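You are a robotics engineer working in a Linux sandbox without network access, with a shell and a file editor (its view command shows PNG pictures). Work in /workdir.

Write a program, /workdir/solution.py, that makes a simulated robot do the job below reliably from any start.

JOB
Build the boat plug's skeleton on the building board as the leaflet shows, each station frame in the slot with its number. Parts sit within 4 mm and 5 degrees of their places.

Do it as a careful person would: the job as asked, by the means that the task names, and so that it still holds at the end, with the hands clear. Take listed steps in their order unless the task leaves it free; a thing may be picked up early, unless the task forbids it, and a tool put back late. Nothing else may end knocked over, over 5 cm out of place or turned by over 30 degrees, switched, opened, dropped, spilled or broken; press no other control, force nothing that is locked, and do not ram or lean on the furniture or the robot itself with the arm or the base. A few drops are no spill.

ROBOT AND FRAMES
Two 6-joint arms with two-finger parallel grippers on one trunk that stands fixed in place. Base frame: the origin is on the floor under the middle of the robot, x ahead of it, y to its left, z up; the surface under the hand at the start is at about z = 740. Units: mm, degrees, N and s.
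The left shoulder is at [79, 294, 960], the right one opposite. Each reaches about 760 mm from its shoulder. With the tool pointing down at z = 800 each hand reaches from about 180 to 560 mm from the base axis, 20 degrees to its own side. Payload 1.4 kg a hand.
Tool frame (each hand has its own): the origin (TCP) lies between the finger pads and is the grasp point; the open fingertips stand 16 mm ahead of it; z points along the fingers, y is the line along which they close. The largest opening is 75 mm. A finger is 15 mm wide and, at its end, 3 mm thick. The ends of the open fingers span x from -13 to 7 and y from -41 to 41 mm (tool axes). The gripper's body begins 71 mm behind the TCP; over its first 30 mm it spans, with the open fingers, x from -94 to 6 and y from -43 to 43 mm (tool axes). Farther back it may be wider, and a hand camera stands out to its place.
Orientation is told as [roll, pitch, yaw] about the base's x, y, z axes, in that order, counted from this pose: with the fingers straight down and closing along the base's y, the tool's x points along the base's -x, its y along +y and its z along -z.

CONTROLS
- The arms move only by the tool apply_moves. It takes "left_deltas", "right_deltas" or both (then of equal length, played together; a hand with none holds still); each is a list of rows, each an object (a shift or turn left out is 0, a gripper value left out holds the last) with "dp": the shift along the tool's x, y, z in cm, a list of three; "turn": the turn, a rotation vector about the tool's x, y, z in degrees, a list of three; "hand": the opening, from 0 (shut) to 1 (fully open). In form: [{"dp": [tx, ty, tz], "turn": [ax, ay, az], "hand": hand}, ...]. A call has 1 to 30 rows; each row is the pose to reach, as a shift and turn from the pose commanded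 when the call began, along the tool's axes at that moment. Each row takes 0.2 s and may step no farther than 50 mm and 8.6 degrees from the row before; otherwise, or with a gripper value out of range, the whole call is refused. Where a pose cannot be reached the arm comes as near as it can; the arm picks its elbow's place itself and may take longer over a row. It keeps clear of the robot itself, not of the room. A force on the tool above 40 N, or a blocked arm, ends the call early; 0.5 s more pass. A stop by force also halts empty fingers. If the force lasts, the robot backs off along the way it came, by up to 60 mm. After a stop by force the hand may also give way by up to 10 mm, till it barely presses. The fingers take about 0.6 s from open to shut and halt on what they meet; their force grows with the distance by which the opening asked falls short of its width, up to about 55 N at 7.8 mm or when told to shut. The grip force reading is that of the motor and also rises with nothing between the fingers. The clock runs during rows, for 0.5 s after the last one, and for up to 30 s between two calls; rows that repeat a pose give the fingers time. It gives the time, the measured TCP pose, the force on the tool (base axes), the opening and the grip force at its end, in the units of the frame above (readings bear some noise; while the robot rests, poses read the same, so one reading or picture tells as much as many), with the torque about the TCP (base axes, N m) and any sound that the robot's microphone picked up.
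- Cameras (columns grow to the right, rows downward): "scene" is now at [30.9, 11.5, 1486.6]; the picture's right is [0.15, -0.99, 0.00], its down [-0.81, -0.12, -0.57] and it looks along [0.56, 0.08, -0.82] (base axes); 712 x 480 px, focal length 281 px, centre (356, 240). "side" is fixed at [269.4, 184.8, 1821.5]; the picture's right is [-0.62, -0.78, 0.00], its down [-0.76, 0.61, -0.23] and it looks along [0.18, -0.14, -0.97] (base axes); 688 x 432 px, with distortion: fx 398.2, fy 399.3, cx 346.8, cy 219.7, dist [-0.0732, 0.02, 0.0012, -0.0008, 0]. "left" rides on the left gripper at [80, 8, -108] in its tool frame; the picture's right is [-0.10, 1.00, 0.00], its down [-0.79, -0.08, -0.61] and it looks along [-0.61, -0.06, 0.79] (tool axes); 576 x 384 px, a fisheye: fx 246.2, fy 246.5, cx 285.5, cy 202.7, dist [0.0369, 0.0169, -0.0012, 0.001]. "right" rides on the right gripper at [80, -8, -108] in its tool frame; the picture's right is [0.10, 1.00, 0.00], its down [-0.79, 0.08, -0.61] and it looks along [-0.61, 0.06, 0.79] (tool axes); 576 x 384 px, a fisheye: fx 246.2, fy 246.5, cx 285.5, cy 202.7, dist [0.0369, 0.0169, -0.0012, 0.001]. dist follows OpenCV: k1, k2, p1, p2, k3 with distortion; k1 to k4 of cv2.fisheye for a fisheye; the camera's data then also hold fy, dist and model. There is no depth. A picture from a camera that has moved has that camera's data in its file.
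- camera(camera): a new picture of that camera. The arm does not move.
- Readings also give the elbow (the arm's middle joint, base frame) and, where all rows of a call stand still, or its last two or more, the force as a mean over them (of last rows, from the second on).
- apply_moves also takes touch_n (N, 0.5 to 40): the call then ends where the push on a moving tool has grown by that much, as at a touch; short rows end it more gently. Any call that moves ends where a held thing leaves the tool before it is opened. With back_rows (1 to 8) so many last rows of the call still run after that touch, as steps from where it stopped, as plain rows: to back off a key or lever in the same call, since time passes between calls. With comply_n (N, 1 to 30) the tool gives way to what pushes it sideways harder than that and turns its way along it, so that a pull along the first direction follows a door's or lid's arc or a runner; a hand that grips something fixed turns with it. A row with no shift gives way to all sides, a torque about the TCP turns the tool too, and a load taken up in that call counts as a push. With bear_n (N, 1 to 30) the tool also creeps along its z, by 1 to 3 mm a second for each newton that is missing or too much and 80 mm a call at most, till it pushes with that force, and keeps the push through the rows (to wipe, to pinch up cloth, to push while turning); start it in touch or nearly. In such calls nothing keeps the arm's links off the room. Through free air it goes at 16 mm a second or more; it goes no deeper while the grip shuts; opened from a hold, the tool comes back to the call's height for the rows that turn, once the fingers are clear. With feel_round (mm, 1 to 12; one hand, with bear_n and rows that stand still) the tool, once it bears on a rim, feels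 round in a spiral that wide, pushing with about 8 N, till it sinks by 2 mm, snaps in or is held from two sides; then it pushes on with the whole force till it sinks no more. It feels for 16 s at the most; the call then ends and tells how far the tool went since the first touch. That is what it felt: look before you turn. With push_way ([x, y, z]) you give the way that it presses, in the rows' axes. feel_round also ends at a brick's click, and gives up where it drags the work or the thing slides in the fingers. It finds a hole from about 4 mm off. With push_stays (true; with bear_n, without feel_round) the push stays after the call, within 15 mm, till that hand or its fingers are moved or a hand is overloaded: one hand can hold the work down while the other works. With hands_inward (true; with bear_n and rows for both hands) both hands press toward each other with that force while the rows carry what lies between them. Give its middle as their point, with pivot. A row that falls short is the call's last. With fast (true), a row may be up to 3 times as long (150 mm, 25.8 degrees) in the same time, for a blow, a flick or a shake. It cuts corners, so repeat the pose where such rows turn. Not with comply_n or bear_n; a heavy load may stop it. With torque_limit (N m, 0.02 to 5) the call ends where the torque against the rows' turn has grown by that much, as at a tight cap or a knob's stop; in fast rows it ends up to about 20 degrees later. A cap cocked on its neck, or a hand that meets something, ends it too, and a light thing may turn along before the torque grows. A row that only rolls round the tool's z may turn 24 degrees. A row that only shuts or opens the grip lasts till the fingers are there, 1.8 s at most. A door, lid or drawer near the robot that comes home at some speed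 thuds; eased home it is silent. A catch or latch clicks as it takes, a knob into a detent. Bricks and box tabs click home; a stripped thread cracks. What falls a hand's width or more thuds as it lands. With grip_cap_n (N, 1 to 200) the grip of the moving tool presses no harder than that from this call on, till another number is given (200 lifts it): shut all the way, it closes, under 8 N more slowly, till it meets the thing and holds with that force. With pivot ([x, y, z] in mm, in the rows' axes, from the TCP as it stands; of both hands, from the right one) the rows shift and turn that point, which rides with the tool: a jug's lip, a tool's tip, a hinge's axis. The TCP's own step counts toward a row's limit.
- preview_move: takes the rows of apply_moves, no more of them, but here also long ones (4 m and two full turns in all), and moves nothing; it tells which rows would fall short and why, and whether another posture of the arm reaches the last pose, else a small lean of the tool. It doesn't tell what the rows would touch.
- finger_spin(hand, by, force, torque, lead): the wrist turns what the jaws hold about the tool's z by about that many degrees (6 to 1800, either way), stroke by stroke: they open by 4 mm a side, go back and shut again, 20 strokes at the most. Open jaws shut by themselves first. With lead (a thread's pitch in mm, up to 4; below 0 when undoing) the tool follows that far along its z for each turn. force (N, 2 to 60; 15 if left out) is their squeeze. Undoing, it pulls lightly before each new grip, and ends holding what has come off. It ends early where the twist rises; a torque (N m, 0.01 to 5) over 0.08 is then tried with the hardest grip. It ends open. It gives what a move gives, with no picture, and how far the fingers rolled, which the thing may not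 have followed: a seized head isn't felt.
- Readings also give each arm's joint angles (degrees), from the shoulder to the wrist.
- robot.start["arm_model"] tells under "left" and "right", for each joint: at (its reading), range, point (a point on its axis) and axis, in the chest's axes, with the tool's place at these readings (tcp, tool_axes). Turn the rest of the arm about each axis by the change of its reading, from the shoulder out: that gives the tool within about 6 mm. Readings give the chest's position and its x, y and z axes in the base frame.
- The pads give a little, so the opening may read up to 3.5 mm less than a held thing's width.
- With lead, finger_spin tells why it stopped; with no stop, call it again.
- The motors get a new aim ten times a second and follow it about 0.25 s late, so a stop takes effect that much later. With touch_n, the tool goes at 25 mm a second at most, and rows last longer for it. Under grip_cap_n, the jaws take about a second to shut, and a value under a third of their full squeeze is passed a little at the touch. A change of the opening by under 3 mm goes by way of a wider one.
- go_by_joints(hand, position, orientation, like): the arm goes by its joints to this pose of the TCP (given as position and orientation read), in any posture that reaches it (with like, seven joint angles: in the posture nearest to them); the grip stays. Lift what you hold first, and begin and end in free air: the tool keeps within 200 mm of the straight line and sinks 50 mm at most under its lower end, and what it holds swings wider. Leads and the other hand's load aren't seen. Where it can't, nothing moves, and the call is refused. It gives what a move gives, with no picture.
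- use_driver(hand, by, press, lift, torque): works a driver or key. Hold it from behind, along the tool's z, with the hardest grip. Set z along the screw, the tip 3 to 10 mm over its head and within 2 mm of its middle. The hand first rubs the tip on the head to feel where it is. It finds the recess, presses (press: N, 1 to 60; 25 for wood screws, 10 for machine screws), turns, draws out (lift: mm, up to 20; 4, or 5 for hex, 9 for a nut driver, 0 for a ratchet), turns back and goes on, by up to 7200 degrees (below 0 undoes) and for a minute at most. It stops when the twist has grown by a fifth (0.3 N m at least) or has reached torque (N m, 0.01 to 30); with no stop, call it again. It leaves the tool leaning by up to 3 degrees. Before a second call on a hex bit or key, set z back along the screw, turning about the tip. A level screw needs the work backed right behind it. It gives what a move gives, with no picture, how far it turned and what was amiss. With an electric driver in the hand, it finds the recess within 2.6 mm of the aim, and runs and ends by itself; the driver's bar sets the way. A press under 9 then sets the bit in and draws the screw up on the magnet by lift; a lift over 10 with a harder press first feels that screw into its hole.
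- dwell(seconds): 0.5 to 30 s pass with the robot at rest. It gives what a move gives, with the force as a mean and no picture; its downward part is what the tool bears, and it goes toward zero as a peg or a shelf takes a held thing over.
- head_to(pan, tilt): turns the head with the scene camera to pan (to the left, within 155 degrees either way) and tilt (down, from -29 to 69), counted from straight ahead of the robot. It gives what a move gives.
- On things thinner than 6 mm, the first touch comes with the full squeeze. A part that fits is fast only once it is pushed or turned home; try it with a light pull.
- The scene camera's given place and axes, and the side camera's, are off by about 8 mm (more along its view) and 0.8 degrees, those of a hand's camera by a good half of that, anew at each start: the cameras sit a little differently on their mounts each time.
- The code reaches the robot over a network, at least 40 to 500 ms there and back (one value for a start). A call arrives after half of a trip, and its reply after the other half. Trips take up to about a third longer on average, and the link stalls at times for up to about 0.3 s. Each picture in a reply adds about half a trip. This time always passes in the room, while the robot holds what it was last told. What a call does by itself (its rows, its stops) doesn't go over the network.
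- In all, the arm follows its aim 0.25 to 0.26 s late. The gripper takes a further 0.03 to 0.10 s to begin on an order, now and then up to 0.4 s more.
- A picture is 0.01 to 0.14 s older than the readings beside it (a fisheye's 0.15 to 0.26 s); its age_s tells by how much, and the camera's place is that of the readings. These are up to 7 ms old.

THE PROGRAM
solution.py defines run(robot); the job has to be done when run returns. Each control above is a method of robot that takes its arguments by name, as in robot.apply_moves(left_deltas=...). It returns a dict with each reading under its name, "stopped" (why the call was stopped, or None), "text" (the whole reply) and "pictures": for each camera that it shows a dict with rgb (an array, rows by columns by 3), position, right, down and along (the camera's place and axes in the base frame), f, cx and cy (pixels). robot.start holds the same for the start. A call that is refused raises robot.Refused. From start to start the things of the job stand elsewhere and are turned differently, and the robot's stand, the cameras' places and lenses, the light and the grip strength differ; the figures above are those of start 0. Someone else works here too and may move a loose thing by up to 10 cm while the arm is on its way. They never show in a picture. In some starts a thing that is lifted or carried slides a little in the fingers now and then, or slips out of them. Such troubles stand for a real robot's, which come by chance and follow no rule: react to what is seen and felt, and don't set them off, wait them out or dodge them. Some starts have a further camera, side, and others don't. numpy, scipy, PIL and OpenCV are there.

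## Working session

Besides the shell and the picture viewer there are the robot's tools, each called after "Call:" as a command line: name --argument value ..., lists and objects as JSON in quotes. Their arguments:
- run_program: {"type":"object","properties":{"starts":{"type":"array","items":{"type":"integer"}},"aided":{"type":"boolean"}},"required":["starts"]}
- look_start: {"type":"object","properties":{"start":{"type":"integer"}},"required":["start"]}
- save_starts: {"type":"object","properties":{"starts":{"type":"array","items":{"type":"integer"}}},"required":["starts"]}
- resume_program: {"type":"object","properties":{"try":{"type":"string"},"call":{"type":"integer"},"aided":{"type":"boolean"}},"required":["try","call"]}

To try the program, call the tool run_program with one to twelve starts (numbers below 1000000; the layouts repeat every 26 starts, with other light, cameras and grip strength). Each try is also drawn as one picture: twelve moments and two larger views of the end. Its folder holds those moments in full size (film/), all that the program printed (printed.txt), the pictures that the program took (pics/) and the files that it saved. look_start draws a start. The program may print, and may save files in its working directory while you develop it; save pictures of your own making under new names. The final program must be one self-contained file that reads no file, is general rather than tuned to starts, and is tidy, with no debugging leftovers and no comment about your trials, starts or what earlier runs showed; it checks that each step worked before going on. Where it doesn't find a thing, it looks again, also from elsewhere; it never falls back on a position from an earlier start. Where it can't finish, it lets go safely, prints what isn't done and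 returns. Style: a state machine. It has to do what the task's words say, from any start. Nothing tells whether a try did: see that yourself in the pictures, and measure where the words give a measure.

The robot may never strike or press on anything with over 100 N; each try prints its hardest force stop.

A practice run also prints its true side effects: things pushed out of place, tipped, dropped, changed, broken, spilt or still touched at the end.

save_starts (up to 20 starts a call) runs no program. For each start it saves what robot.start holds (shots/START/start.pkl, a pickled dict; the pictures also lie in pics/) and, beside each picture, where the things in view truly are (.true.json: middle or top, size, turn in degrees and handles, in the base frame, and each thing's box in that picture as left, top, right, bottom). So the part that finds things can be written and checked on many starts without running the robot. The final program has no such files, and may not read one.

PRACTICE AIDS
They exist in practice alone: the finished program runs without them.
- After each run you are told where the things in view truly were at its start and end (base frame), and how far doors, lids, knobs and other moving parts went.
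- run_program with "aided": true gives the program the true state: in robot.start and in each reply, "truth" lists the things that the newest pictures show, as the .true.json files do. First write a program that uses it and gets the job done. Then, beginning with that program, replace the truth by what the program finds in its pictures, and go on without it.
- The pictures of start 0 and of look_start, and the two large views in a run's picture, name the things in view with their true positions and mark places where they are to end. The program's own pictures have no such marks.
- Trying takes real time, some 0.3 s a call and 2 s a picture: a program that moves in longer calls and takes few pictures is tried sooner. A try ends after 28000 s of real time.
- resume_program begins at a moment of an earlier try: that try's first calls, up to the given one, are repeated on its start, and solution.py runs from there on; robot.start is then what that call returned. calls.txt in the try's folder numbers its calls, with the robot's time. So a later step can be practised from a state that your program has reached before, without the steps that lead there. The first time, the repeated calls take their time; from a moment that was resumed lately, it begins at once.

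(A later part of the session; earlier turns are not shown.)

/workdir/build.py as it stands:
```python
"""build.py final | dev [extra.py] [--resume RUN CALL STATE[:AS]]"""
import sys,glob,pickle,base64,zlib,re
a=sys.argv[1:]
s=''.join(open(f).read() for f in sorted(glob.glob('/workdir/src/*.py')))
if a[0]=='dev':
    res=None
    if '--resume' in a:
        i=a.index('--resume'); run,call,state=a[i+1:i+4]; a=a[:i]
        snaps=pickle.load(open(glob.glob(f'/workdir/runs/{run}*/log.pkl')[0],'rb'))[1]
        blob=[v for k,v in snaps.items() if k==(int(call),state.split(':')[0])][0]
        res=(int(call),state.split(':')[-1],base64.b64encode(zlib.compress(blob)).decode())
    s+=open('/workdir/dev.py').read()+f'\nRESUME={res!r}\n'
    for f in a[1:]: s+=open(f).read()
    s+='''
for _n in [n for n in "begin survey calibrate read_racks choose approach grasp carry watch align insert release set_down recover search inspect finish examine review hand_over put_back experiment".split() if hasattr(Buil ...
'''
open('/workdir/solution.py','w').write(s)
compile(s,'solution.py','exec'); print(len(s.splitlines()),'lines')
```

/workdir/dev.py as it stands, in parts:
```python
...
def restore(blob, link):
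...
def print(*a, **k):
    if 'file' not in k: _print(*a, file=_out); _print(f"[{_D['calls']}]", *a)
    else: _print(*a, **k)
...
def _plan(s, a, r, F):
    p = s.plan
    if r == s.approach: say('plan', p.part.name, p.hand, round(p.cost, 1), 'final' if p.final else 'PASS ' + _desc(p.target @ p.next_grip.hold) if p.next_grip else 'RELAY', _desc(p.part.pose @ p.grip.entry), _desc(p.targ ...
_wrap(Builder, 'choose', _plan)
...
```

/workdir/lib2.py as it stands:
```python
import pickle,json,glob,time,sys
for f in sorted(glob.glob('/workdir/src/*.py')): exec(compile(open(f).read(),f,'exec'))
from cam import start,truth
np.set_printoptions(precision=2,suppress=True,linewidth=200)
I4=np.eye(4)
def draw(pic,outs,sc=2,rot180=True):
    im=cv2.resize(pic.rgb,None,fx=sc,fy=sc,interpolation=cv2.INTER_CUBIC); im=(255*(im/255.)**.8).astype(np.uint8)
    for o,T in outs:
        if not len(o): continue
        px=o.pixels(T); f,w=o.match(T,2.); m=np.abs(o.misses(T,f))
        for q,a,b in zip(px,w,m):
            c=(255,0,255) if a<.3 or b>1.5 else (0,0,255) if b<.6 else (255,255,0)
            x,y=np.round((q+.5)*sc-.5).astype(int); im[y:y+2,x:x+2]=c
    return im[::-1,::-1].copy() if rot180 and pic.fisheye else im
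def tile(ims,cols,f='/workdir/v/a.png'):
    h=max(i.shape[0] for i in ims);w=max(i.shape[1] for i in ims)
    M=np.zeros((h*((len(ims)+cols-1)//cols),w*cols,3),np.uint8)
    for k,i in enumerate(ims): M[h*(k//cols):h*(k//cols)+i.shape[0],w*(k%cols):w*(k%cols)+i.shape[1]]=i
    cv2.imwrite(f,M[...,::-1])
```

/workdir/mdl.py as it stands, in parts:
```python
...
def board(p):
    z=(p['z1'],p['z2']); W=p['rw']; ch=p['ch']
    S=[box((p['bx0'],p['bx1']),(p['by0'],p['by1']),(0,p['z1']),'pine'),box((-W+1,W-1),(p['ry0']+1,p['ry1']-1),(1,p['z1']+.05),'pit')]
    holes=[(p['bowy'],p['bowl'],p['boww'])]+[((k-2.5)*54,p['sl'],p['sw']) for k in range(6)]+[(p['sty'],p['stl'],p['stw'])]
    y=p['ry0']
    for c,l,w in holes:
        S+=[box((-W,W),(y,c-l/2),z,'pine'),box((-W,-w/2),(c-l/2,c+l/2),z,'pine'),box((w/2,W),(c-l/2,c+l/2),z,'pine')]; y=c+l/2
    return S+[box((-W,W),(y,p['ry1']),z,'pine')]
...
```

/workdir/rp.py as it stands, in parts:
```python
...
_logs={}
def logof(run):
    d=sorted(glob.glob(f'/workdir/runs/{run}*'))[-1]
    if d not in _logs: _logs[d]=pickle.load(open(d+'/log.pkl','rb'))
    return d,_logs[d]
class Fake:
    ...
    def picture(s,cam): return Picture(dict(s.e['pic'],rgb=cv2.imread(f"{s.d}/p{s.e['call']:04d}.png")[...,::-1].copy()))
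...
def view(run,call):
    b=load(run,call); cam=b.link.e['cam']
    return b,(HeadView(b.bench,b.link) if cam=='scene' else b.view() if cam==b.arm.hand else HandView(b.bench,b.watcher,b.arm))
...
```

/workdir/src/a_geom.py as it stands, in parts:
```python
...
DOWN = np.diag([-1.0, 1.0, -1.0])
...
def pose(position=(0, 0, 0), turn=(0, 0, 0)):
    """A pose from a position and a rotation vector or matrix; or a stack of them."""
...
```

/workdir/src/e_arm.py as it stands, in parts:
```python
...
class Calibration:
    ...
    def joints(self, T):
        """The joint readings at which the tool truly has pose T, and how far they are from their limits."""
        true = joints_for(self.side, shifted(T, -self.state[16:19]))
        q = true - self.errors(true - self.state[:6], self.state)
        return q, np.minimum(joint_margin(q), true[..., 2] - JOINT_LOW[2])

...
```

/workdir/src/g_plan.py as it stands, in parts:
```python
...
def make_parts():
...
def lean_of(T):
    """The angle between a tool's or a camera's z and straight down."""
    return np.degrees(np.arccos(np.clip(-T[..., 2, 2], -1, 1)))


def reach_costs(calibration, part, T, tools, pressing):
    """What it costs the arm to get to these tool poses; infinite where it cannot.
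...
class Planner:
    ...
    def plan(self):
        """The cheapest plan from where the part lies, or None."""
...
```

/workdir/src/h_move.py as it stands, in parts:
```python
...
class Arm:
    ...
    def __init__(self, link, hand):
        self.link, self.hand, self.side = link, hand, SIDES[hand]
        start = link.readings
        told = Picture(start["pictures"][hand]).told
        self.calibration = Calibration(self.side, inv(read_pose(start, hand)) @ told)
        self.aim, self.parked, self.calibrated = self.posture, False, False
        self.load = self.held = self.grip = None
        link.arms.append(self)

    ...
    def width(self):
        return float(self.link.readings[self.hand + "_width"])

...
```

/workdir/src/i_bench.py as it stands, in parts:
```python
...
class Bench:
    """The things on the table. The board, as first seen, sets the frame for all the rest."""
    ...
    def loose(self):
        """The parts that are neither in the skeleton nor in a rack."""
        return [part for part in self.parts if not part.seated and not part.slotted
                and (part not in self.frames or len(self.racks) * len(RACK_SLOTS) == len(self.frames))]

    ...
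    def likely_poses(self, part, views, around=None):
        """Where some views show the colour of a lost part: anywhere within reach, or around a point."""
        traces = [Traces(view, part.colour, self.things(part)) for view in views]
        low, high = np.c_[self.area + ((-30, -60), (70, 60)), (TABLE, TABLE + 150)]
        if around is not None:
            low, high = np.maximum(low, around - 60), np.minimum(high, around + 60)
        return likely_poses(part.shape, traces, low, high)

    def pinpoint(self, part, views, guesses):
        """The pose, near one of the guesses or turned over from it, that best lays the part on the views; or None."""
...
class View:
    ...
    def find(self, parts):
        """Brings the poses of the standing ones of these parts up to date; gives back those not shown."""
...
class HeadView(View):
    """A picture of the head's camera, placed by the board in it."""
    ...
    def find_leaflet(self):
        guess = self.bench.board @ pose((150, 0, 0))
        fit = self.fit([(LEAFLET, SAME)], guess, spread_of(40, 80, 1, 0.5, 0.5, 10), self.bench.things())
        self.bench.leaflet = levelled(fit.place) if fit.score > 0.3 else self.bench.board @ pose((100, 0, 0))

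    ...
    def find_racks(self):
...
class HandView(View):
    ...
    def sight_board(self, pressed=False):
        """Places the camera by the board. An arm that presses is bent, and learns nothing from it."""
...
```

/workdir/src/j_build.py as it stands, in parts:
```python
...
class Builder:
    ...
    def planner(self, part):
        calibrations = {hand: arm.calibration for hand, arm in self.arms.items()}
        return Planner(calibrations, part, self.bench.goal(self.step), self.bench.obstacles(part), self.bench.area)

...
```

```bash
cd /workdir; cat > h4.py <<'E'
exec(open('rp.py').read())
run='019_start0'
V=[]
for c in (187,181,183,214):
    b,v=view(run,c)
    if isinstance(v,HandView): v.sight_board()
    V.append(v)
bench=b.bench; part=bench.parts[4]; part.pose=None
T=bench.pinpoint(part,V,bench.likely_poses(part,V))
pickle.dump(T,open('v/T.pkl','wb'))
def _desc(T):
    e = Rotation.from_matrix(T[:3, :3] @ DOWN).as_euler('xyz', degrees=True); return f'{T[:3, 3].round().astype(int)}{e.round().astype(int)}'
part.pose,part.fallen=T,True
P=b.planner(part); print(T.round(2)); print(bench.board[:3,3],[r[:3,3] for r in bench.racks],bench.area)
g=part.spare_grips; g=g[g.width>20]
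c=P.calibrations['right']; tools=T@g.entry
q,m=c.joints(tools); r=reach_costs(c,part,T,tools,False)
for n in range(len(m)):
    if lean_of(tools[n])<90 and g.opening[n]!=69: print(g.width[n].round(),_desc(tools[n]),lean_of(tools[n]).round(),q[n].round(),m[n].round(),r[n].round())
cv2.imwrite('v/a.png',np.hstack([cv2.resize(V[0].picture.rgb[::-1,::-1,::-1],None,fx=1.5,fy=1.5),cv2.resize(V[1].picture.rgb[::-1,::-1,::-1],None,fx=1.5,fy=1.5)]))
E
python3 h4.py
```

```text
[[   0.76   -0.39   -0.52  632.01]
 [   0.61    0.18    0.77 -267.17]
 [  -0.21   -0.91    0.37  753.91]
 [   0.      0.      0.      1.  ]]
[545.81  -9.06 740.  ] [array([ 542.37, -353.9 ,  740.  ]), array([549.42, 335.8 , 740.  ])] [[ 287.   -459.83]
 [ 605.81  500.28]]
60.0 [ 630 -259  770][-12   2 -52] 12.0 [ 3. 86. 14. 93. 94. 54.] -8.0 inf
60.0 [ 631 -260  769][-12  12 -54] 17.0 [ 1. 88. 14. 98. 87. 52.] -10.0 inf
60.0 [ 632 -262  769][-13  22 -56] 25.0 [ -1.  89.  14. 103.  80.  49.] -15.0 inf
60.0 [ 632 -263  768][-14  31 -59] 34.0 [ -3.  92.  14. 108.  73.  46.] -20.0 inf
60.0 [ 628 -259  763][-12  12 -54] 17.0 [ 1. 88. 14. 97. 87. 52.] -9.0 inf
60.0 [ 629 -260  763][-13  22 -56] 25.0 [ -1.  90.  14. 102.  80.  49.] -14.0 inf
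60.0 [ 630 -262  762][-14  31 -59] 34.0 [ -3.  92.  14. 107.  73.  46.] -19.0 inf
60.0 [ 630 -263  761][-16  41 -62] 44.0 [ -5.  94.  14. 113.  67.  42.] -25.0 inf
43.0 [ 627 -206  782][ 13 -22 124] 25.0 [  10.   85.   14.  105.   75. -120.] -17.0 inf
43.0 [ 625 -205  775][ 13 -22 124] 25.0 [  10.   86.   14.  104.   75. -120.] -16.0 inf
43.0 [ 584 -240  793][ 13 -22 124] 25.0 [   7.   84.   14.  107.   76. -123.] -19.0 inf
43.0 [ 582 -239  787][ 13 -22 124] 25.0 [   7.   84.   14.  106.   76. -122.] -18.0 inf
```

View /workdir/v/a.png

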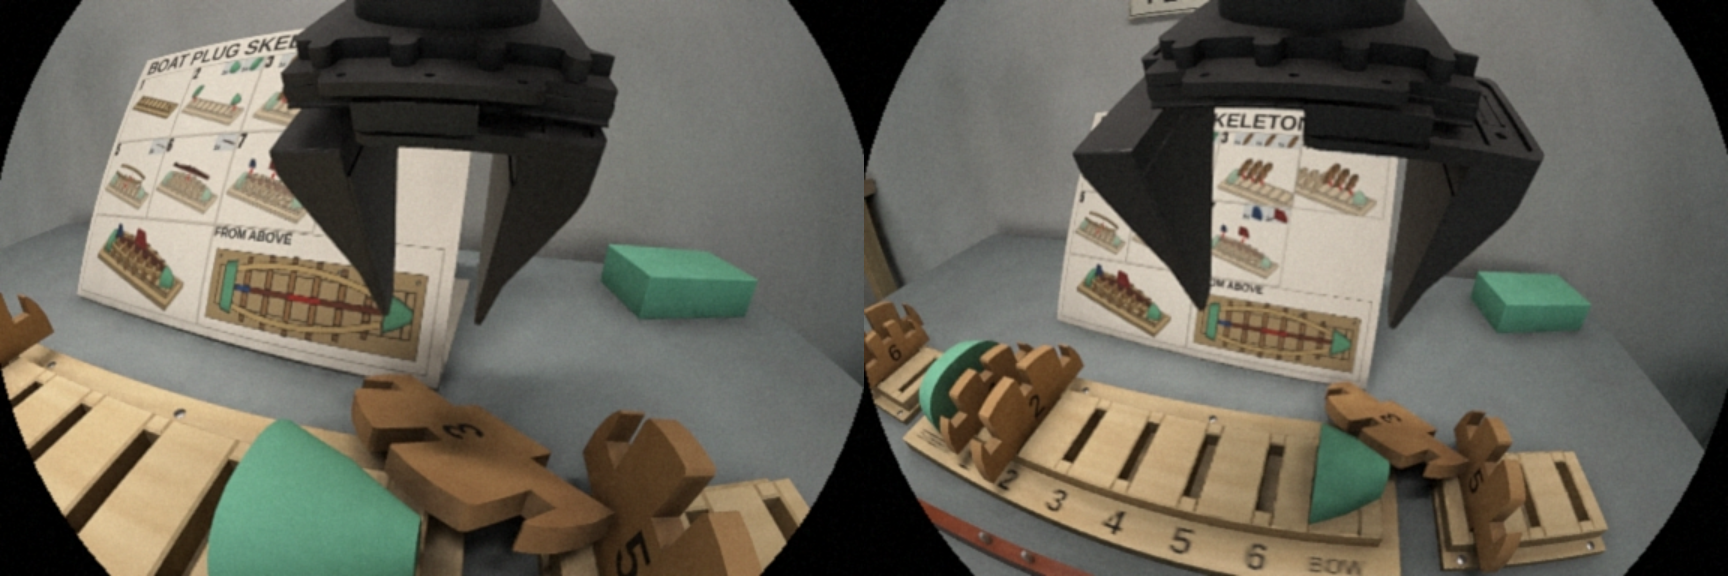

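```bash
cd /workdir; ls runs | tail -30 | tr '\n' ' '; ls old | tr '\n' ' '; cat > h5.py <<'E'
exec(open('rp.py').read())
def _desc(T):
    e = Rotation.from_matrix(T[:3, :3] @ DOWN).as_euler('xyz', degrees=True); return f'{T[:3, 3].round().astype(int)}{e.round().astype(int)}'
for run in sys.argv[1:]:
    d,(log,snaps)=logof(run); out=[]; t0=time.time(); _logs.clear()
    for (c,st),blob in snaps.items():
        if st!='approach': continue
        b=restore(blob,Fake(log[0],d)); old=b.plan
        if not b.step or old.part.pose is None: continue
        p=b.planner(old.part).plan()
        q3=p and b.arms[p.hand].calibration.joints(p.target@p.grip.hold)[0][2]
        out.append(f"{old.part.name.replace('frame ','f')[:3]}:{old.cost:.0f}{'' if old.final else 'R'}>"+('NONE' if p is None else f"{p.cost:.0f}{'' if p.final else 'P' if p.next_grip else 'R'}/{q3:.0f}"))
    print(run,round(b.bench.board[0,3]),round(time.time()-t0),' '.join(out),flush=True)
E
(python3 h5.py 019_start0 019_start1_ 019_start3 019_start5 019_start7 019_start9 > v/o1.txt 2>&1 &
python3 h5.py 019_start10 019_start13 019_start14 019_start15 019_start16 019_start17 > v/o2.txt 2>&1; wait); cat v/o1.txt v/o2.txt
```

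```text
008_start9 009_start3 010_start0 011_start0 012_start0 013_start0 014_start0 015_start0 016_start0 017_start2 017_start4 017_start5 018_start11 018_start12 018_start2 018_start4 018_start6 018_start8 019_start0 019_start1 019_start10 019_start13 019_start14 019_start15 019_start16 019_start17 019_start3 019_start5 019_start7 019_start9 k1.py m1.py m2.py m3.py t1.py t10.py t11.py t12.py t13.py t14.py t15.py t16.py t17.py t18.py t2.py t3.py t4.py t5.py t6.py t7.py t8.py t9.py x1.py x2.py 019_start0 546 3 bow:1>2/52 ste:1>1/54 f1:29R>25R/119 f1:11>9/86 f2:5>5/58 f3:9>10/63 f3:25R>25R/58 f3:27R>25R/58
Traceback (most recent call last):
  File "/workdir/h5.py", line 5, in <module>
    d,(log,snaps)=logof(run); out=[]; t0=time.time(); _logs.clear()
                  ~~~~~^^^^^
  File "<string>", line 7, in logof
IndexError: list index out of range
019_start10 545 6 bow:1>2/65 ste:15R>15R/130 ste:1>1/52 f1:19>19/56 f2:5>6/49 f3:5>5/67 f4:16>16/56 f5:2>2/49 f6:20R>20R/129 f6:5>5/79 str:18>19/51 str:11>11/60 kee:11>11/59 rud:5>5/72 fin:4>4/62
019_start13 502 2 bow:14R>16R/147 bow:0>1/63 ste:6>6/50 f1:20>20/49 f2:4>4/64 f3:3>3/51 f4:5>5/50 f5:2>2/63 f6:14>16/43 str:15>16/53 str:15>15/91 kee:10>10/72 kee:10>10/71 rud:3>3/82 fin:9>10/50
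019_start14 560 3 bow:1>2/63 bow:4>2/63 ste:5>5/56 f1:13>14/49 f2:10>10/58 f3:3>3/57 f4:21R>21R/109 f4:3>3/68 f5:2>2/55 f6:21R>21R/108 f6:5>5/81 str:18>19/50 str:15>15/75 kee:20>20/58 rud:7>11/42 rud:9>6/53 rud:13>8/54 fin:2>2/60
019_start15 558 3 bow:15R>16R/133 bow:1>2/65 ste:16R>17R/119 ste:2>3/69 f1:20>20/55 f2:7>7/66 f3:5>5/66 f4:12>14/44 f5:2>2/49 f6:20R>20R/126 f6:5>5/79 str:18>19/51 str:16>16/73 kee:8>8/58 rud:4>4/57 fin:2>2/52
019_start16 512 2 bow:1>2/61 ste:15R>15R/135 ste:1>1/63 f1:20>20R/142 f2:4>4/65 f3:3>4/48 f4:5>5/51 f5:2>2/62 f6:12>15/44 str:16>17/56 str:11>11/70 kee:10>12/66 rud:3>3/71 fin:5>5/57
019_start17 485 0 bow:1>1/64 ste:0>0/70 f1:15>20/49 f2:3>3/49
```

```bash
cd /workdir; sed -i 's|/workdir/runs/{run}\*|/workdir/runs/{run}|' rp.py; (python3 h5.py 019_start1 019_start3 019_start5 019_start7 019_start9 > v/o1.txt 2>&1 &
python3 h5.py 018_start11 018_start12 018_start2 018_start4 018_start6 018_start8 > v/o2.txt 2>&1; wait); cat v/o1.txt v/o2.txt; ls shots | tr '\n' ' '; grep -l "HeadView\|TopView" old/*.py; cat cam.py | head -40
```

```text
019_start1 551 8 bow:1>2/50 ste:16R>16R/127 ste:1>1/52 f1:29R>26R/129 f1:11>11/90 f2:5>5/57 f3:10>11/46 f4:12>12/65 f5:3>3/53 f5:5>3/53 f6:23R>23R/134 f6:7>7/83 str:21>22/53 str:13>13/64 kee:13>13/49 rud:27>28/62 fin:19R>19R/90 fin:5>8/43
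019_start3 431 1 bow:11>14/82 bow:20>16/65 bow:19>16/65 bow:19>15/65 bow:22>16/65
019_start5 486 4 bow:0>1/64 ste:0>0/58 f1:20>20/51 f2:4>4/60 f3:3>3/52 f4:6>8/46 f5:2>2/64 f6:17>19/44 str:15>16/54 str:16>16/84 kee:7>11/71 kee:18>18/78 kee:7>11/71 rud:3>3/67 fin:5>5/50
019_start7 505 4 bow:1>2/60 ste:6>5/62 f1:19>21/45 f2:4>4/65 f3:4>5/46 f4:5>5/52 f5:2>2/60 f6:11>15/46 str:14>15/44 str:13>14/94 str:14>13/94 kee:19>20/60 rud:4>4/80 rud:3>4/63 fin:5>5/67 fin:5>6/50 fin:5>5/55
019_start9 517 4 bow:1>2/53 ste:1>1/60 f1:26>25R/133 f2:5>5/63 f3:9>10/64 f4:9>10/50 f5:3>3/55 f6:20>22R/141 str:21>21/50 str:12>12/75 kee:14>17/51 rud:4>4/61 fin:5>7/45
018_start11 496 6 bow:1>2/71 ste:15R>15R/147 ste:1>1/69 f1:13>13/56 f2:5>5/66 f3:2>2/52 f4:11>13/44 f5:1>1/57 f6:18R>18R/116 f6:3>3/65 str:15>14/54 str:13>13/94 kee:21>21/80 rud:6>6/65 fin:4>4/61
018_start12 539 3 bow:1>2/65 ste:2>3/69 f1:20>20/57 f2:7>7/66 f3:5>5/67 f4:12>13/45 f5:2>2/49 f6:20R>20R/133 f6:5>5/79 str:19>19/51 str:15>15/65 kee:14>14/61 rud:7>8/49 fin:4>4/59
018_start2 486 5 bow:0>1/61 ste:2>2/52 f1:19>20/47 f2:4>4/55 f3:3>4/49 f4:9>9/64 f5:2>2/62 f6:19>20/56 str:15>16/51 str:12>12/86 kee:33R>33R/129 kee:7>8/48 rud:3>3/67 fin:13>19R/143
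018_start4 501 3 bow:0>1/62 ste:0>0/58 f1:20>20/49 f2:4>4/60 f3:3>3/50 f4:7>9/45 f5:2>2/63 f6:18>18R/67 str:16>16/52 str:13>13/88 kee:15>15/80 rud:3>3/69 fin:7>7/66
018_start6 505 3 bow:1>2/60 ste:14R>14R/125 ste:1>1/62 f1:20R>20R/140 f1:3>3/77 f2:4>4/70 f3:5>5/52 f4:5>5/64 f5:2>2/53 f6:10>12/47 str:14>16/50 str:12>12/94
018_start8 492 2 bow:0>1/64 ste:0>0/60 f1:20>20/51 f2:4>4/62 f3:3>3/52 f4:5>6/49 f5:2>2/65 f6:14>16/43 str:15>16/48 str:14>14/90 kee:10>10/71 rud:3>3/61 fin:10>10/78
0 1 10 11 12 13 14 15 16 17 18 19 2 20 21 22 23 24 25 3 4 5 6 7 8 9 old/t11.py
old/t12.py
old/t9.py
import numpy as np, cv2, pickle, json
from explore import *
class Cam:
    def __init__(s,pic):
        s.rgb=np.asarray(pic['rgb']); s.h,s.w=s.rgb.shape[:2]
        s.f=np.array([pic['f'],pic.get('fy',pic['f'])]); s.c=np.array([pic['cx'],pic['cy']])-OFF
        s.model=pic.get('model'); s.k=np.array(pic.get('dist',[0]*5),float)
        U,_,V=np.linalg.svd(np.array([pic['right'],pic['down'],pic['along']]).T)
        s.T=np.eye(4); s.T[:3,:3]=U@V; s.T[:3,3]=pic['position']
    def proj(s,P):
        x,y,z=P[...,0],P[...,1],P[...,2];k=s.k
        if s.model=='fisheye':
            r=np.hypot(x,y)+1e-9; t=np.arctan2(r,z); t2=np.minimum(t*t,2.5)
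            g=t*(1+t2*(k[0]+t2*(k[1]+t2*(k[2]+t2*k[3]))))/r; u,v=x*g,y*g
        else:
            z=np.maximum(z,1e-3);u,v=x/z,y/z; r2=np.minimum(u*u+v*v,2.5); g=1+r2*(k[0]+r2*(k[1]+r2*k[4]))
            u,v=u*g+2*k[2]*u*v+k[3]*(r2+2*u*u),v*g+k[2]*(r2+2*v*v)+2*k[3]*u*v
        return np.stack([u,v],-1)*s.f+s.c
    def pix(s,P,T=None):
        T=s.T if T is None else T
        return s.proj((np.asarray(P,float)-T[:3,3])@T[:3,:3])
    def ray(s,uv):
        a=(np.asarray(uv,float)-s.c)/s.f;k=s.k
        if s.model=='fisheye':
            d=np.linalg.norm(a,axis=-1)+1e-9;t=d.copy()
            for _ in range(8):
                t2=t*t;t=d/(1+t2*(k[0]+t2*(k[1]+t2*(k[2]+t2*k[3]))))
            return np.concatenate([a*(np.sin(t)/d)[...,None],np.cos(t)[...,None]],-1)
        P=np.concatenate([a,np.ones(a.shape[:-1]+(1,))],-1)
        for _ in range(10): P[...,:2]+=a-(s.proj(P)-s.c)/s.f
        return P/np.linalg.norm(P,axis=-1,keepdims=True)
OFF=0.5
def rect(c,o,u,v,ur,vr_,sc,T=None,grid=10):
    """picture of plane o+a*u+b*v ; a to the right, b upward"""
    a=np.arange(ur[0],ur[1],1/sc);b=np.arange(vr_[1],vr_[0],-1/sc)
    P=np.array(o,float)+a[None,:,None]*np.array(u,float)+b[:,None,None]*np.array(v,float)
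    m=c.pix(P,T).astype(np.float32)
    im=cv2.remap(c.rgb,m[...,0],m[...,1],cv2.INTER_CUBIC)
    im=(255*(im/255.)**.75).astype(np.uint8)
    if grid:
```

```bash
cd /workdir; cat old/t12.py; grep -n "def start\|def truth" -A8 explore.py | head -40
```

```text
from lib2 import *
for s in range(26):
    p=Picture(start(s)['pictures']['scene']); tr=truth(s)
    f=[t for t in tr if 'fifth' in t['name']][0]; X0,off=f['centre'][0],f['centre'][1]+295
    tv=TopView(p,p.told)
    band=np.abs(GRID[0,:,1]-off)<500
    prof=np.median(tv.tones[:,band],1)
    step=np.linalg.norm((prof[6:]-prof[:-6])*(1,2,2),axis=1); x=GRID[3:-3,0,0]
    from scipy.signal import find_peaks
    pk=[k for k in find_peaks(step,height=.1,distance=5)[0] if 100<x[k]<X0-100]
    fo=[t['centre'] for t in tr if 'foam' in t['name']]
    print(s,X0,off,[(int(x[k]-X0),round(float(step[k]),2)) for k in pk],min(t['centre'][0] for t in tr)-X0,fo and np.array(fo[0])-(X0,off,0))
```

```bash
cd /workdir; cat old/t11.py | head -30; sed -n 40,80p cam.py
```

```text
from lib2 import *
FULL=[(RACK,I4)]+[(FRAMES[1],pose((0,y,9))) for y in(-50,0,50)]
RS=Shape([box((-55,55),(-75,75),(0,12),'pit'),plate([(70,25),(70,55),(40,82),(-40,82),(-70,55),(-70,25)],1,112,'brown')])
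ims=[]
for s in map(int,sys.argv[1:]):
    p=Picture(start(s)['pictures']['scene']); tr=truth(s)
    f=[t for t in tr if 'fifth' in t['name']][0]; X0,off=f['centre'][0],f['centre'][1]+295
    tv=TopView(p,p.told); fits=[]
    for iou,T in tv.candidates(BOARD,'wood',most=2):
        g=inv(p.told)@T; S=table_spread(T,12,2)+spread_at(spread_of(5,5,9,.6,.6,.6),g)
        f=Fit(p,[(BOARD,I4)],g,S,[],g[:3,2],2); fits.append((f.score,iou,f))
    if not fits: print(s,'no board'); continue
    sc,iou,f=max(fits,key=lambda a:a[0])
    W=pose((X0,off,740)); cam=W@inv(f.pose); outs=[(f.outline,f.pose)]
    known=[(BOARD,W)]; tv=TopView(p,cam,known); oth=[(a,inv(cam)@b) for a,b in known]; up=inv(cam)[:3,2]
    txt=f'{s} {sc:.2f}'
    for iou,T in tv.candidates(RS,'wood',most=12):
        f=Fit(p,FULL,inv(cam)@T,table_spread(T,6,10,1.5,.5),oth,up,1.5); R=inv(W)@cam@f.pose
        txt+=f' | {iou:.2f} {f.score:.2f} {R[:2,3].round()} {yaw_of(R):.0f}'
    print(txt)
    if grid:
        o=im.copy()
        for g in range(int(np.ceil(ur[0]/grid))*grid,int(ur[1]),grid):
            x=int(round((g-ur[0])*sc));cv2.line(o,(x,0),(x,im.shape[0]),(0,255,255) if g%(5*grid)==0 else (0,0,255))
        for g in range(int(np.ceil(vr_[0]/grid))*grid,int(vr_[1]),grid):
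            y=int(round((vr_[1]-g)*sc));cv2.line(o,(0,y),(im.shape[1],y),(0,255,255) if g%(5*grid)==0 else (0,0,255))
        im=cv2.addWeighted(im,.75,o,.25,0)
        for g in range(int(np.ceil(ur[0]/grid/2))*grid*2,int(ur[1]),grid*2): cv2.putText(im,str(g),(int((g-ur[0])*sc)-8,10),0,.35,(255,255,0))
        for g in range(int(np.ceil(vr_[0]/grid/2))*grid*2,int(vr_[1]),grid*2): cv2.putText(im,str(g),(0,int((vr_[1]-g)*sc)+4),0,.35,(255,255,0))
    return im
def save(im,f='v/a.png'): cv2.imwrite(f,im[...,::-1])
def start(s): return pickle.load(open(f'shots/{s}/start.pkl','rb'))
def truth(s):
    import glob
    T={}
    for f in glob.glob(f'shots/{s}/pics/*.true.json'):
        for t in json.load(open(f))['things']: T[(t['name'],tuple(t['centre']))]=t
    return list(T.values())
```

```bash
cd /workdir; cat > h6.py <<'E'
exec(open('rp.py').read())
for run in sys.argv[1:]:
    d,(log,snaps)=logof(run); _logs.clear()
    c0=[k for k in snaps if k[1]=='calibrate'][0]; old=restore(snaps[c0],Fake(log[0],d)); old=[(p.name,p.pose) for p in old.bench.parts]
    make_parts.cache_clear(); bench=Bench(); missing=bench.loose(); n=0
    for e in log:
        if e['call']>c0[0]: break
        v=HeadView(bench,Fake(e,d)); n+=1
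        if v.placed:
            if bench.leaflet is None: v.find_leaflet()
            ok,missing=v.find_racks(),v.find(missing)
    errs=[min(np.linalg.norm(p.pose[:2,3]-T[:2,3]) for nm,T in old if nm==p.name and T is not None) for p in bench.parts if p.pose is not None]
    print(run,n,ok,[p.name for p in missing],np.round(errs,1),flush=True)
E
(python3 h6.py $(ls runs | grep 019) > v/o1.txt 2>&1 &
python3 h6.py $(ls runs | grep 018) > v/o2.txt 2>&1; wait); cat v/o1.txt v/o2.txt
```

```text
019_start0 1 True [] [0.  0.  0.  0.1 0.  0.  0. ]
019_start1 3 True [] [0.  0.  0.1 0.  0.  0.  0. ]
019_start10 3 True [] [0.  0.  0.2 0.  0.  0.  0. ]
019_start13 2 True [] [0.  0.  0.  0.  0.3 0.  0. ]
019_start14 3 True [] [0. 0. 0. 0. 0. 0. 0.]
019_start15 3 True [] [0. 0. 0. 0. 0. 0. 0.]
019_start16 2 True [] [0.  0.  0.  0.  0.2 0.  0. ]
019_start17 2 True [] [0. 0. 0. 0. 0. 0. 0.]
019_start3 1 True [] [0. 0. 0. 0. 0. 0. 0.]
019_start5 2 True [] [0.  0.  0.1 0.  0.1 0.  0. ]
019_start7 2 True [] [0.  0.1 0.2 0.  0.1 0.  0. ]
019_start9 3 True [] [0. 0. 0. 0. 0. 0. 0.]
018_start11 3 True [] [0. 0. 0. 0. 0. 0. 0.]
018_start12 3 True [] [0. 0. 0. 0. 0. 0. 0.]
018_start2 1 True [] [0.  0.  0.  0.  0.1 0.  0. ]
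018_start4 1 True [] [0.  0.  0.  0.  0.1 0.  0. ]
018_start6 2 True [] [0. 0. 0. 0. 0. 0. 0.]
018_start8 1 True [] [0. 0. 0. 0. 0. 0. 0.]
```

```bash
cd /workdir; cat x3.py; cp -r src src_v020; python3 build.py dev
```

```text
MOST_SETBACKS=4
2482 lines
```

Call:
run_program --starts '[3,17,18,19]' --aided true

```text
start 3: the program ran to its end; ended at 1391 s after 689 calls; force stops 0; side effects: none; picture: runs/020_start3/film.png
truly, at the start (base frame, mm): first station frame middle [440.0, -345.0, 782.0], turned -90.0 degrees; second station frame middle [440.0, 295.0, 786.0], turned -90.0 degrees; third station frame middle [440.0, -395.0, 789.0], turned -90.0 degrees; fourth station frame middle [440.0, 395.0, 789.0], turned -90.0 degrees; fifth station frame middle [440.0, -295.0, 788.0], turned -90.0 degrees; sixth station frame middle [440.0, 345.0, 784.0], turned -90.0 degrees; stern block middle [279.0, 439.0, 773.0], turned 83.0 degrees; bow block middle [218.0, -337.0, 773.0], turned -169.0 degrees; curved stringer middle [282.0, -3.0, 747.0], turned -92.0 degrees; curved stringer middle [203.0, -24.0, 747.0], turned -89.0 degrees; keel fin middle [312.0, -415.0, 767.0], turned -70.0 degrees; rudder middle [203.0, 176.0, 761.0], turned -154.0 degrees; keel batten middle [333.0, -52.0, 760.0], turned -91.0 degrees; leaflet middle [657.0, 46.0, 873.0], turned -85.0 degrees
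truly, at the end (base frame, mm): first station frame middle [440.0, 135.0, 791.0], turned -90.0 degrees; second station frame middle [440.0, 81.0, 795.0], turned -90.0 degrees; third station frame middle [440.0, 27.0, 798.0], turned -90.0 degrees; fourth station frame middle [440.0, -27.0, 798.0], turned -89.0 degrees; fifth station frame middle [440.0, -81.0, 797.0], turned -90.0 degrees; sixth station frame middle [440.0, -135.0, 793.0], turned -90.0 degrees; stern block middle [440.0, 184.0, 792.0], turned -90.0 degrees; bow block middle [440.0, -193.0, 791.0], turned -89.0 degrees; curved stringer middle [482.0, 0.0, 806.0], turned -93.0 degrees; curved stringer middle [397.0, 0.0, 806.0], turned 93.0 degrees; keel fin middle [440.0, -4.0, 866.0], turned -90.0 degrees; rudder middle [440.0, 143.0, 846.0], turned -90.0 degrees; keel batten middle [440.0, 1.0, 831.0], turned -90.0 degrees
[81] Setback: the bow block does not go in.
[117] Setback: stopped in row 15 (left hand): the held thing left the tool.
[467] Setback: the stringer does not go in.
[614] Setback: stopped in row 12 (right hand): the held thing left the tool.
[689] The skeleton is built.
[689] calls 689 pics 239 real 1912

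start 17: the program ran to its end; ended at 983 s after 442 calls; force stops 1, the hardest at 40 N; side effects: none; picture: runs/020_start17/film.png
truly, at the start (base frame, mm): first station frame middle [490.0, -345.0, 782.0], turned -90.0 degrees; second station frame middle [490.0, 295.0, 786.0], turned -90.0 degrees; third station frame middle [490.0, -395.0, 789.0], turned -90.0 degrees; fourth station frame middle [490.0, 395.0, 789.0], turned -90.0 degrees; fifth station frame middle [490.0, -295.0, 788.0], turned -90.0 degrees; sixth station frame middle [490.0, 345.0, 784.0], turned -90.0 degrees; stern block middle [298.0, 286.0, 773.0], turned 12.0 degrees; bow block middle [277.0, -407.0, 773.0], turned -166.0 degrees; curved stringer middle [319.0, 0.0, 747.0], turned -90.0 degrees; curved stringer middle [266.0, 6.0, 747.0], turned -92.0 degrees; keel fin middle [299.0, -311.0, 767.0], turned -100.0 degrees; rudder middle [431.0, 428.0, 761.0], turned 13.0 degrees; keel batten middle [376.0, 48.0, 760.0], turned -93.0 degrees
truly, at the end (base frame, mm): first station frame middle [490.0, 135.0, 791.0], turned -90.0 degrees; second station frame middle [490.0, 81.0, 795.0], turned -90.0 degrees; third station frame middle [490.0, 27.0, 798.0], turned -90.0 degrees; fourth station frame middle [490.0, -27.0, 798.0], turned -90.0 degrees; fifth station frame middle [490.0, -81.0, 797.0], turned -90.0 degrees; sixth station frame middle [490.0, -135.0, 793.0], turned -90.0 degrees; stern block middle [490.0, 183.0, 791.0], turned -90.0 degrees; bow block middle [490.0, -193.0, 791.0], turned -90.0 degrees; curved stringer middle [448.0, 0.0, 806.0], turned 93.0 degrees; curved stringer middle [533.0, 0.0, 806.0], turned -93.0 degrees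; keel fin middle [491.0, -3.0, 866.0], turned -90.0 degrees; rudder middle [492.0, 144.0, 846.0], turned -90.0 degrees; keel batten middle [491.0, 1.0, 831.0], turned -90.0 degrees
[131] Setback: the left arm fell short.
[132] Setback: stopped in row 1 (left hand): the force on the tool passed its limit at 40 N (the readings are from after the stop).
[442] The skeleton is built.
[442] calls 442 pics 139 real 1229

start 18: the program ran to its end; ended at 1093 s after 466 calls; force stops 0; side effects: none; picture: runs/020_start18/film.png
truly, at the start (base frame, mm): first station frame middle [540.0, -345.0, 782.0], turned -90.0 degrees; second station frame middle [540.0, 295.0, 786.0], turned -90.0 degrees; third station frame middle [540.0, -395.0, 789.0], turned -90.0 degrees; fourth station frame middle [540.0, 395.0, 789.0], turned -90.0 degrees; fifth station frame middle [540.0, -295.0, 788.0], turned -90.0 degrees; sixth station frame middle [540.0, 345.0, 784.0], turned -90.0 degrees; stern block middle [387.0, 257.0, 773.0], turned -117.0 degrees; bow block middle [320.0, -311.0, 773.0], turned -126.0 degrees; curved stringer middle [369.0, 0.0, 747.0], turned -90.0 degrees; curved stringer middle [306.0, 11.0, 747.0], turned -94.0 degrees; keel fin middle [423.0, -421.0, 767.0], turned -104.0 degrees; rudder middle [407.0, 338.0, 761.0], turned 36.0 degrees; keel batten middle [421.0, -65.0, 760.0], turned -93.0 degrees
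truly, at the end (base frame, mm): first station frame middle [540.0, 135.0, 791.0], turned -90.0 degrees; second station frame middle [540.0, 81.0, 795.0], turned -90.0 degrees; third station frame middle [540.0, 27.0, 798.0], turned -90.0 degrees; fourth station frame middle [540.0, -27.0, 798.0], turned -90.0 degrees; fifth station frame middle [540.0, -81.0, 797.0], turned -90.0 degrees; sixth station frame middle [540.0, -135.0, 793.0], turned -90.0 degrees; stern block middle [540.0, 183.0, 791.0], turned -90.0 degrees; bow block middle [540.0, -193.0, 791.0], turned -89.0 degrees; curved stringer middle [498.0, -2.0, 806.0], turned 93.0 degrees; curved stringer middle [582.0, -1.0, 806.0], turned -93.0 degrees; keel fin middle [540.0, -3.0, 866.0], turned -90.0 degrees; rudder middle [541.0, 144.0, 846.0], turned -90.0 degrees; keel batten middle [540.0, 2.0, 831.0], turned -90.0 degrees
[265] Setback: the frame 6 cannot be carried there as it is held.
[466] The skeleton is built.
[466] calls 466 pics 136 real 1317

start 19: the program ran to its end; ended at 844 s after 439 calls; force stops 0; side effects: none; picture: runs/020_start19/film.png
truly, at the start (base frame, mm): first station frame middle [490.0, -295.0, 782.0], turned -90.0 degrees; second station frame middle [490.0, 345.0, 786.0], turned -90.0 degrees; third station frame middle [490.0, -345.0, 789.0], turned -90.0 degrees; fourth station frame middle [490.0, 445.0, 789.0], turned -90.0 degrees; fifth station frame middle [490.0, -245.0, 788.0], turned -90.0 degrees; sixth station frame middle [490.0, 395.0, 784.0], turned -90.0 degrees; stern block middle [353.0, 541.0, 773.0], turned 71.0 degrees; bow block middle [320.0, -203.0, 773.0], turned 5.0 degrees; curved stringer middle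 [319.0, 50.0, 747.0], turned -90.0 degrees; curved stringer middle [260.0, 49.0, 747.0], turned -94.0 degrees; keel fin middle [364.0, -365.0, 767.0], turned -116.0 degrees; rudder middle [294.0, 388.0, 761.0], turned -18.0 degrees; keel batten middle [374.0, 90.0, 760.0], turned -94.0 degrees
truly, at the end (base frame, mm): first station frame middle [490.0, 185.0, 791.0], turned -90.0 degrees; second station frame middle [490.0, 131.0, 795.0], turned -90.0 degrees; third station frame middle [490.0, 77.0, 798.0], turned -90.0 degrees; fourth station frame middle [490.0, 23.0, 798.0], turned -90.0 degrees; fifth station frame middle [490.0, -31.0, 797.0], turned -90.0 degrees; sixth station frame middle [490.0, -85.0, 793.0], turned -90.0 degrees; stern block middle [490.0, 233.0, 791.0], turned -90.0 degrees; bow block middle [490.0, -143.0, 791.0], turned -90.0 degrees; curved stringer middle [448.0, 51.0, 806.0], turned 93.0 degrees; curved stringer middle [533.0, 50.0, 806.0], turned -93.0 degrees; keel fin middle [491.0, 46.0, 866.0], turned -90.0 degrees; rudder middle [491.0, 193.0, 846.0], turned -90.0 degrees; keel batten middle [491.0, 51.0, 831.0], turned -90.0 degrees
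[439] The skeleton is built.
[439] calls 439 pics 139 real 1161
```

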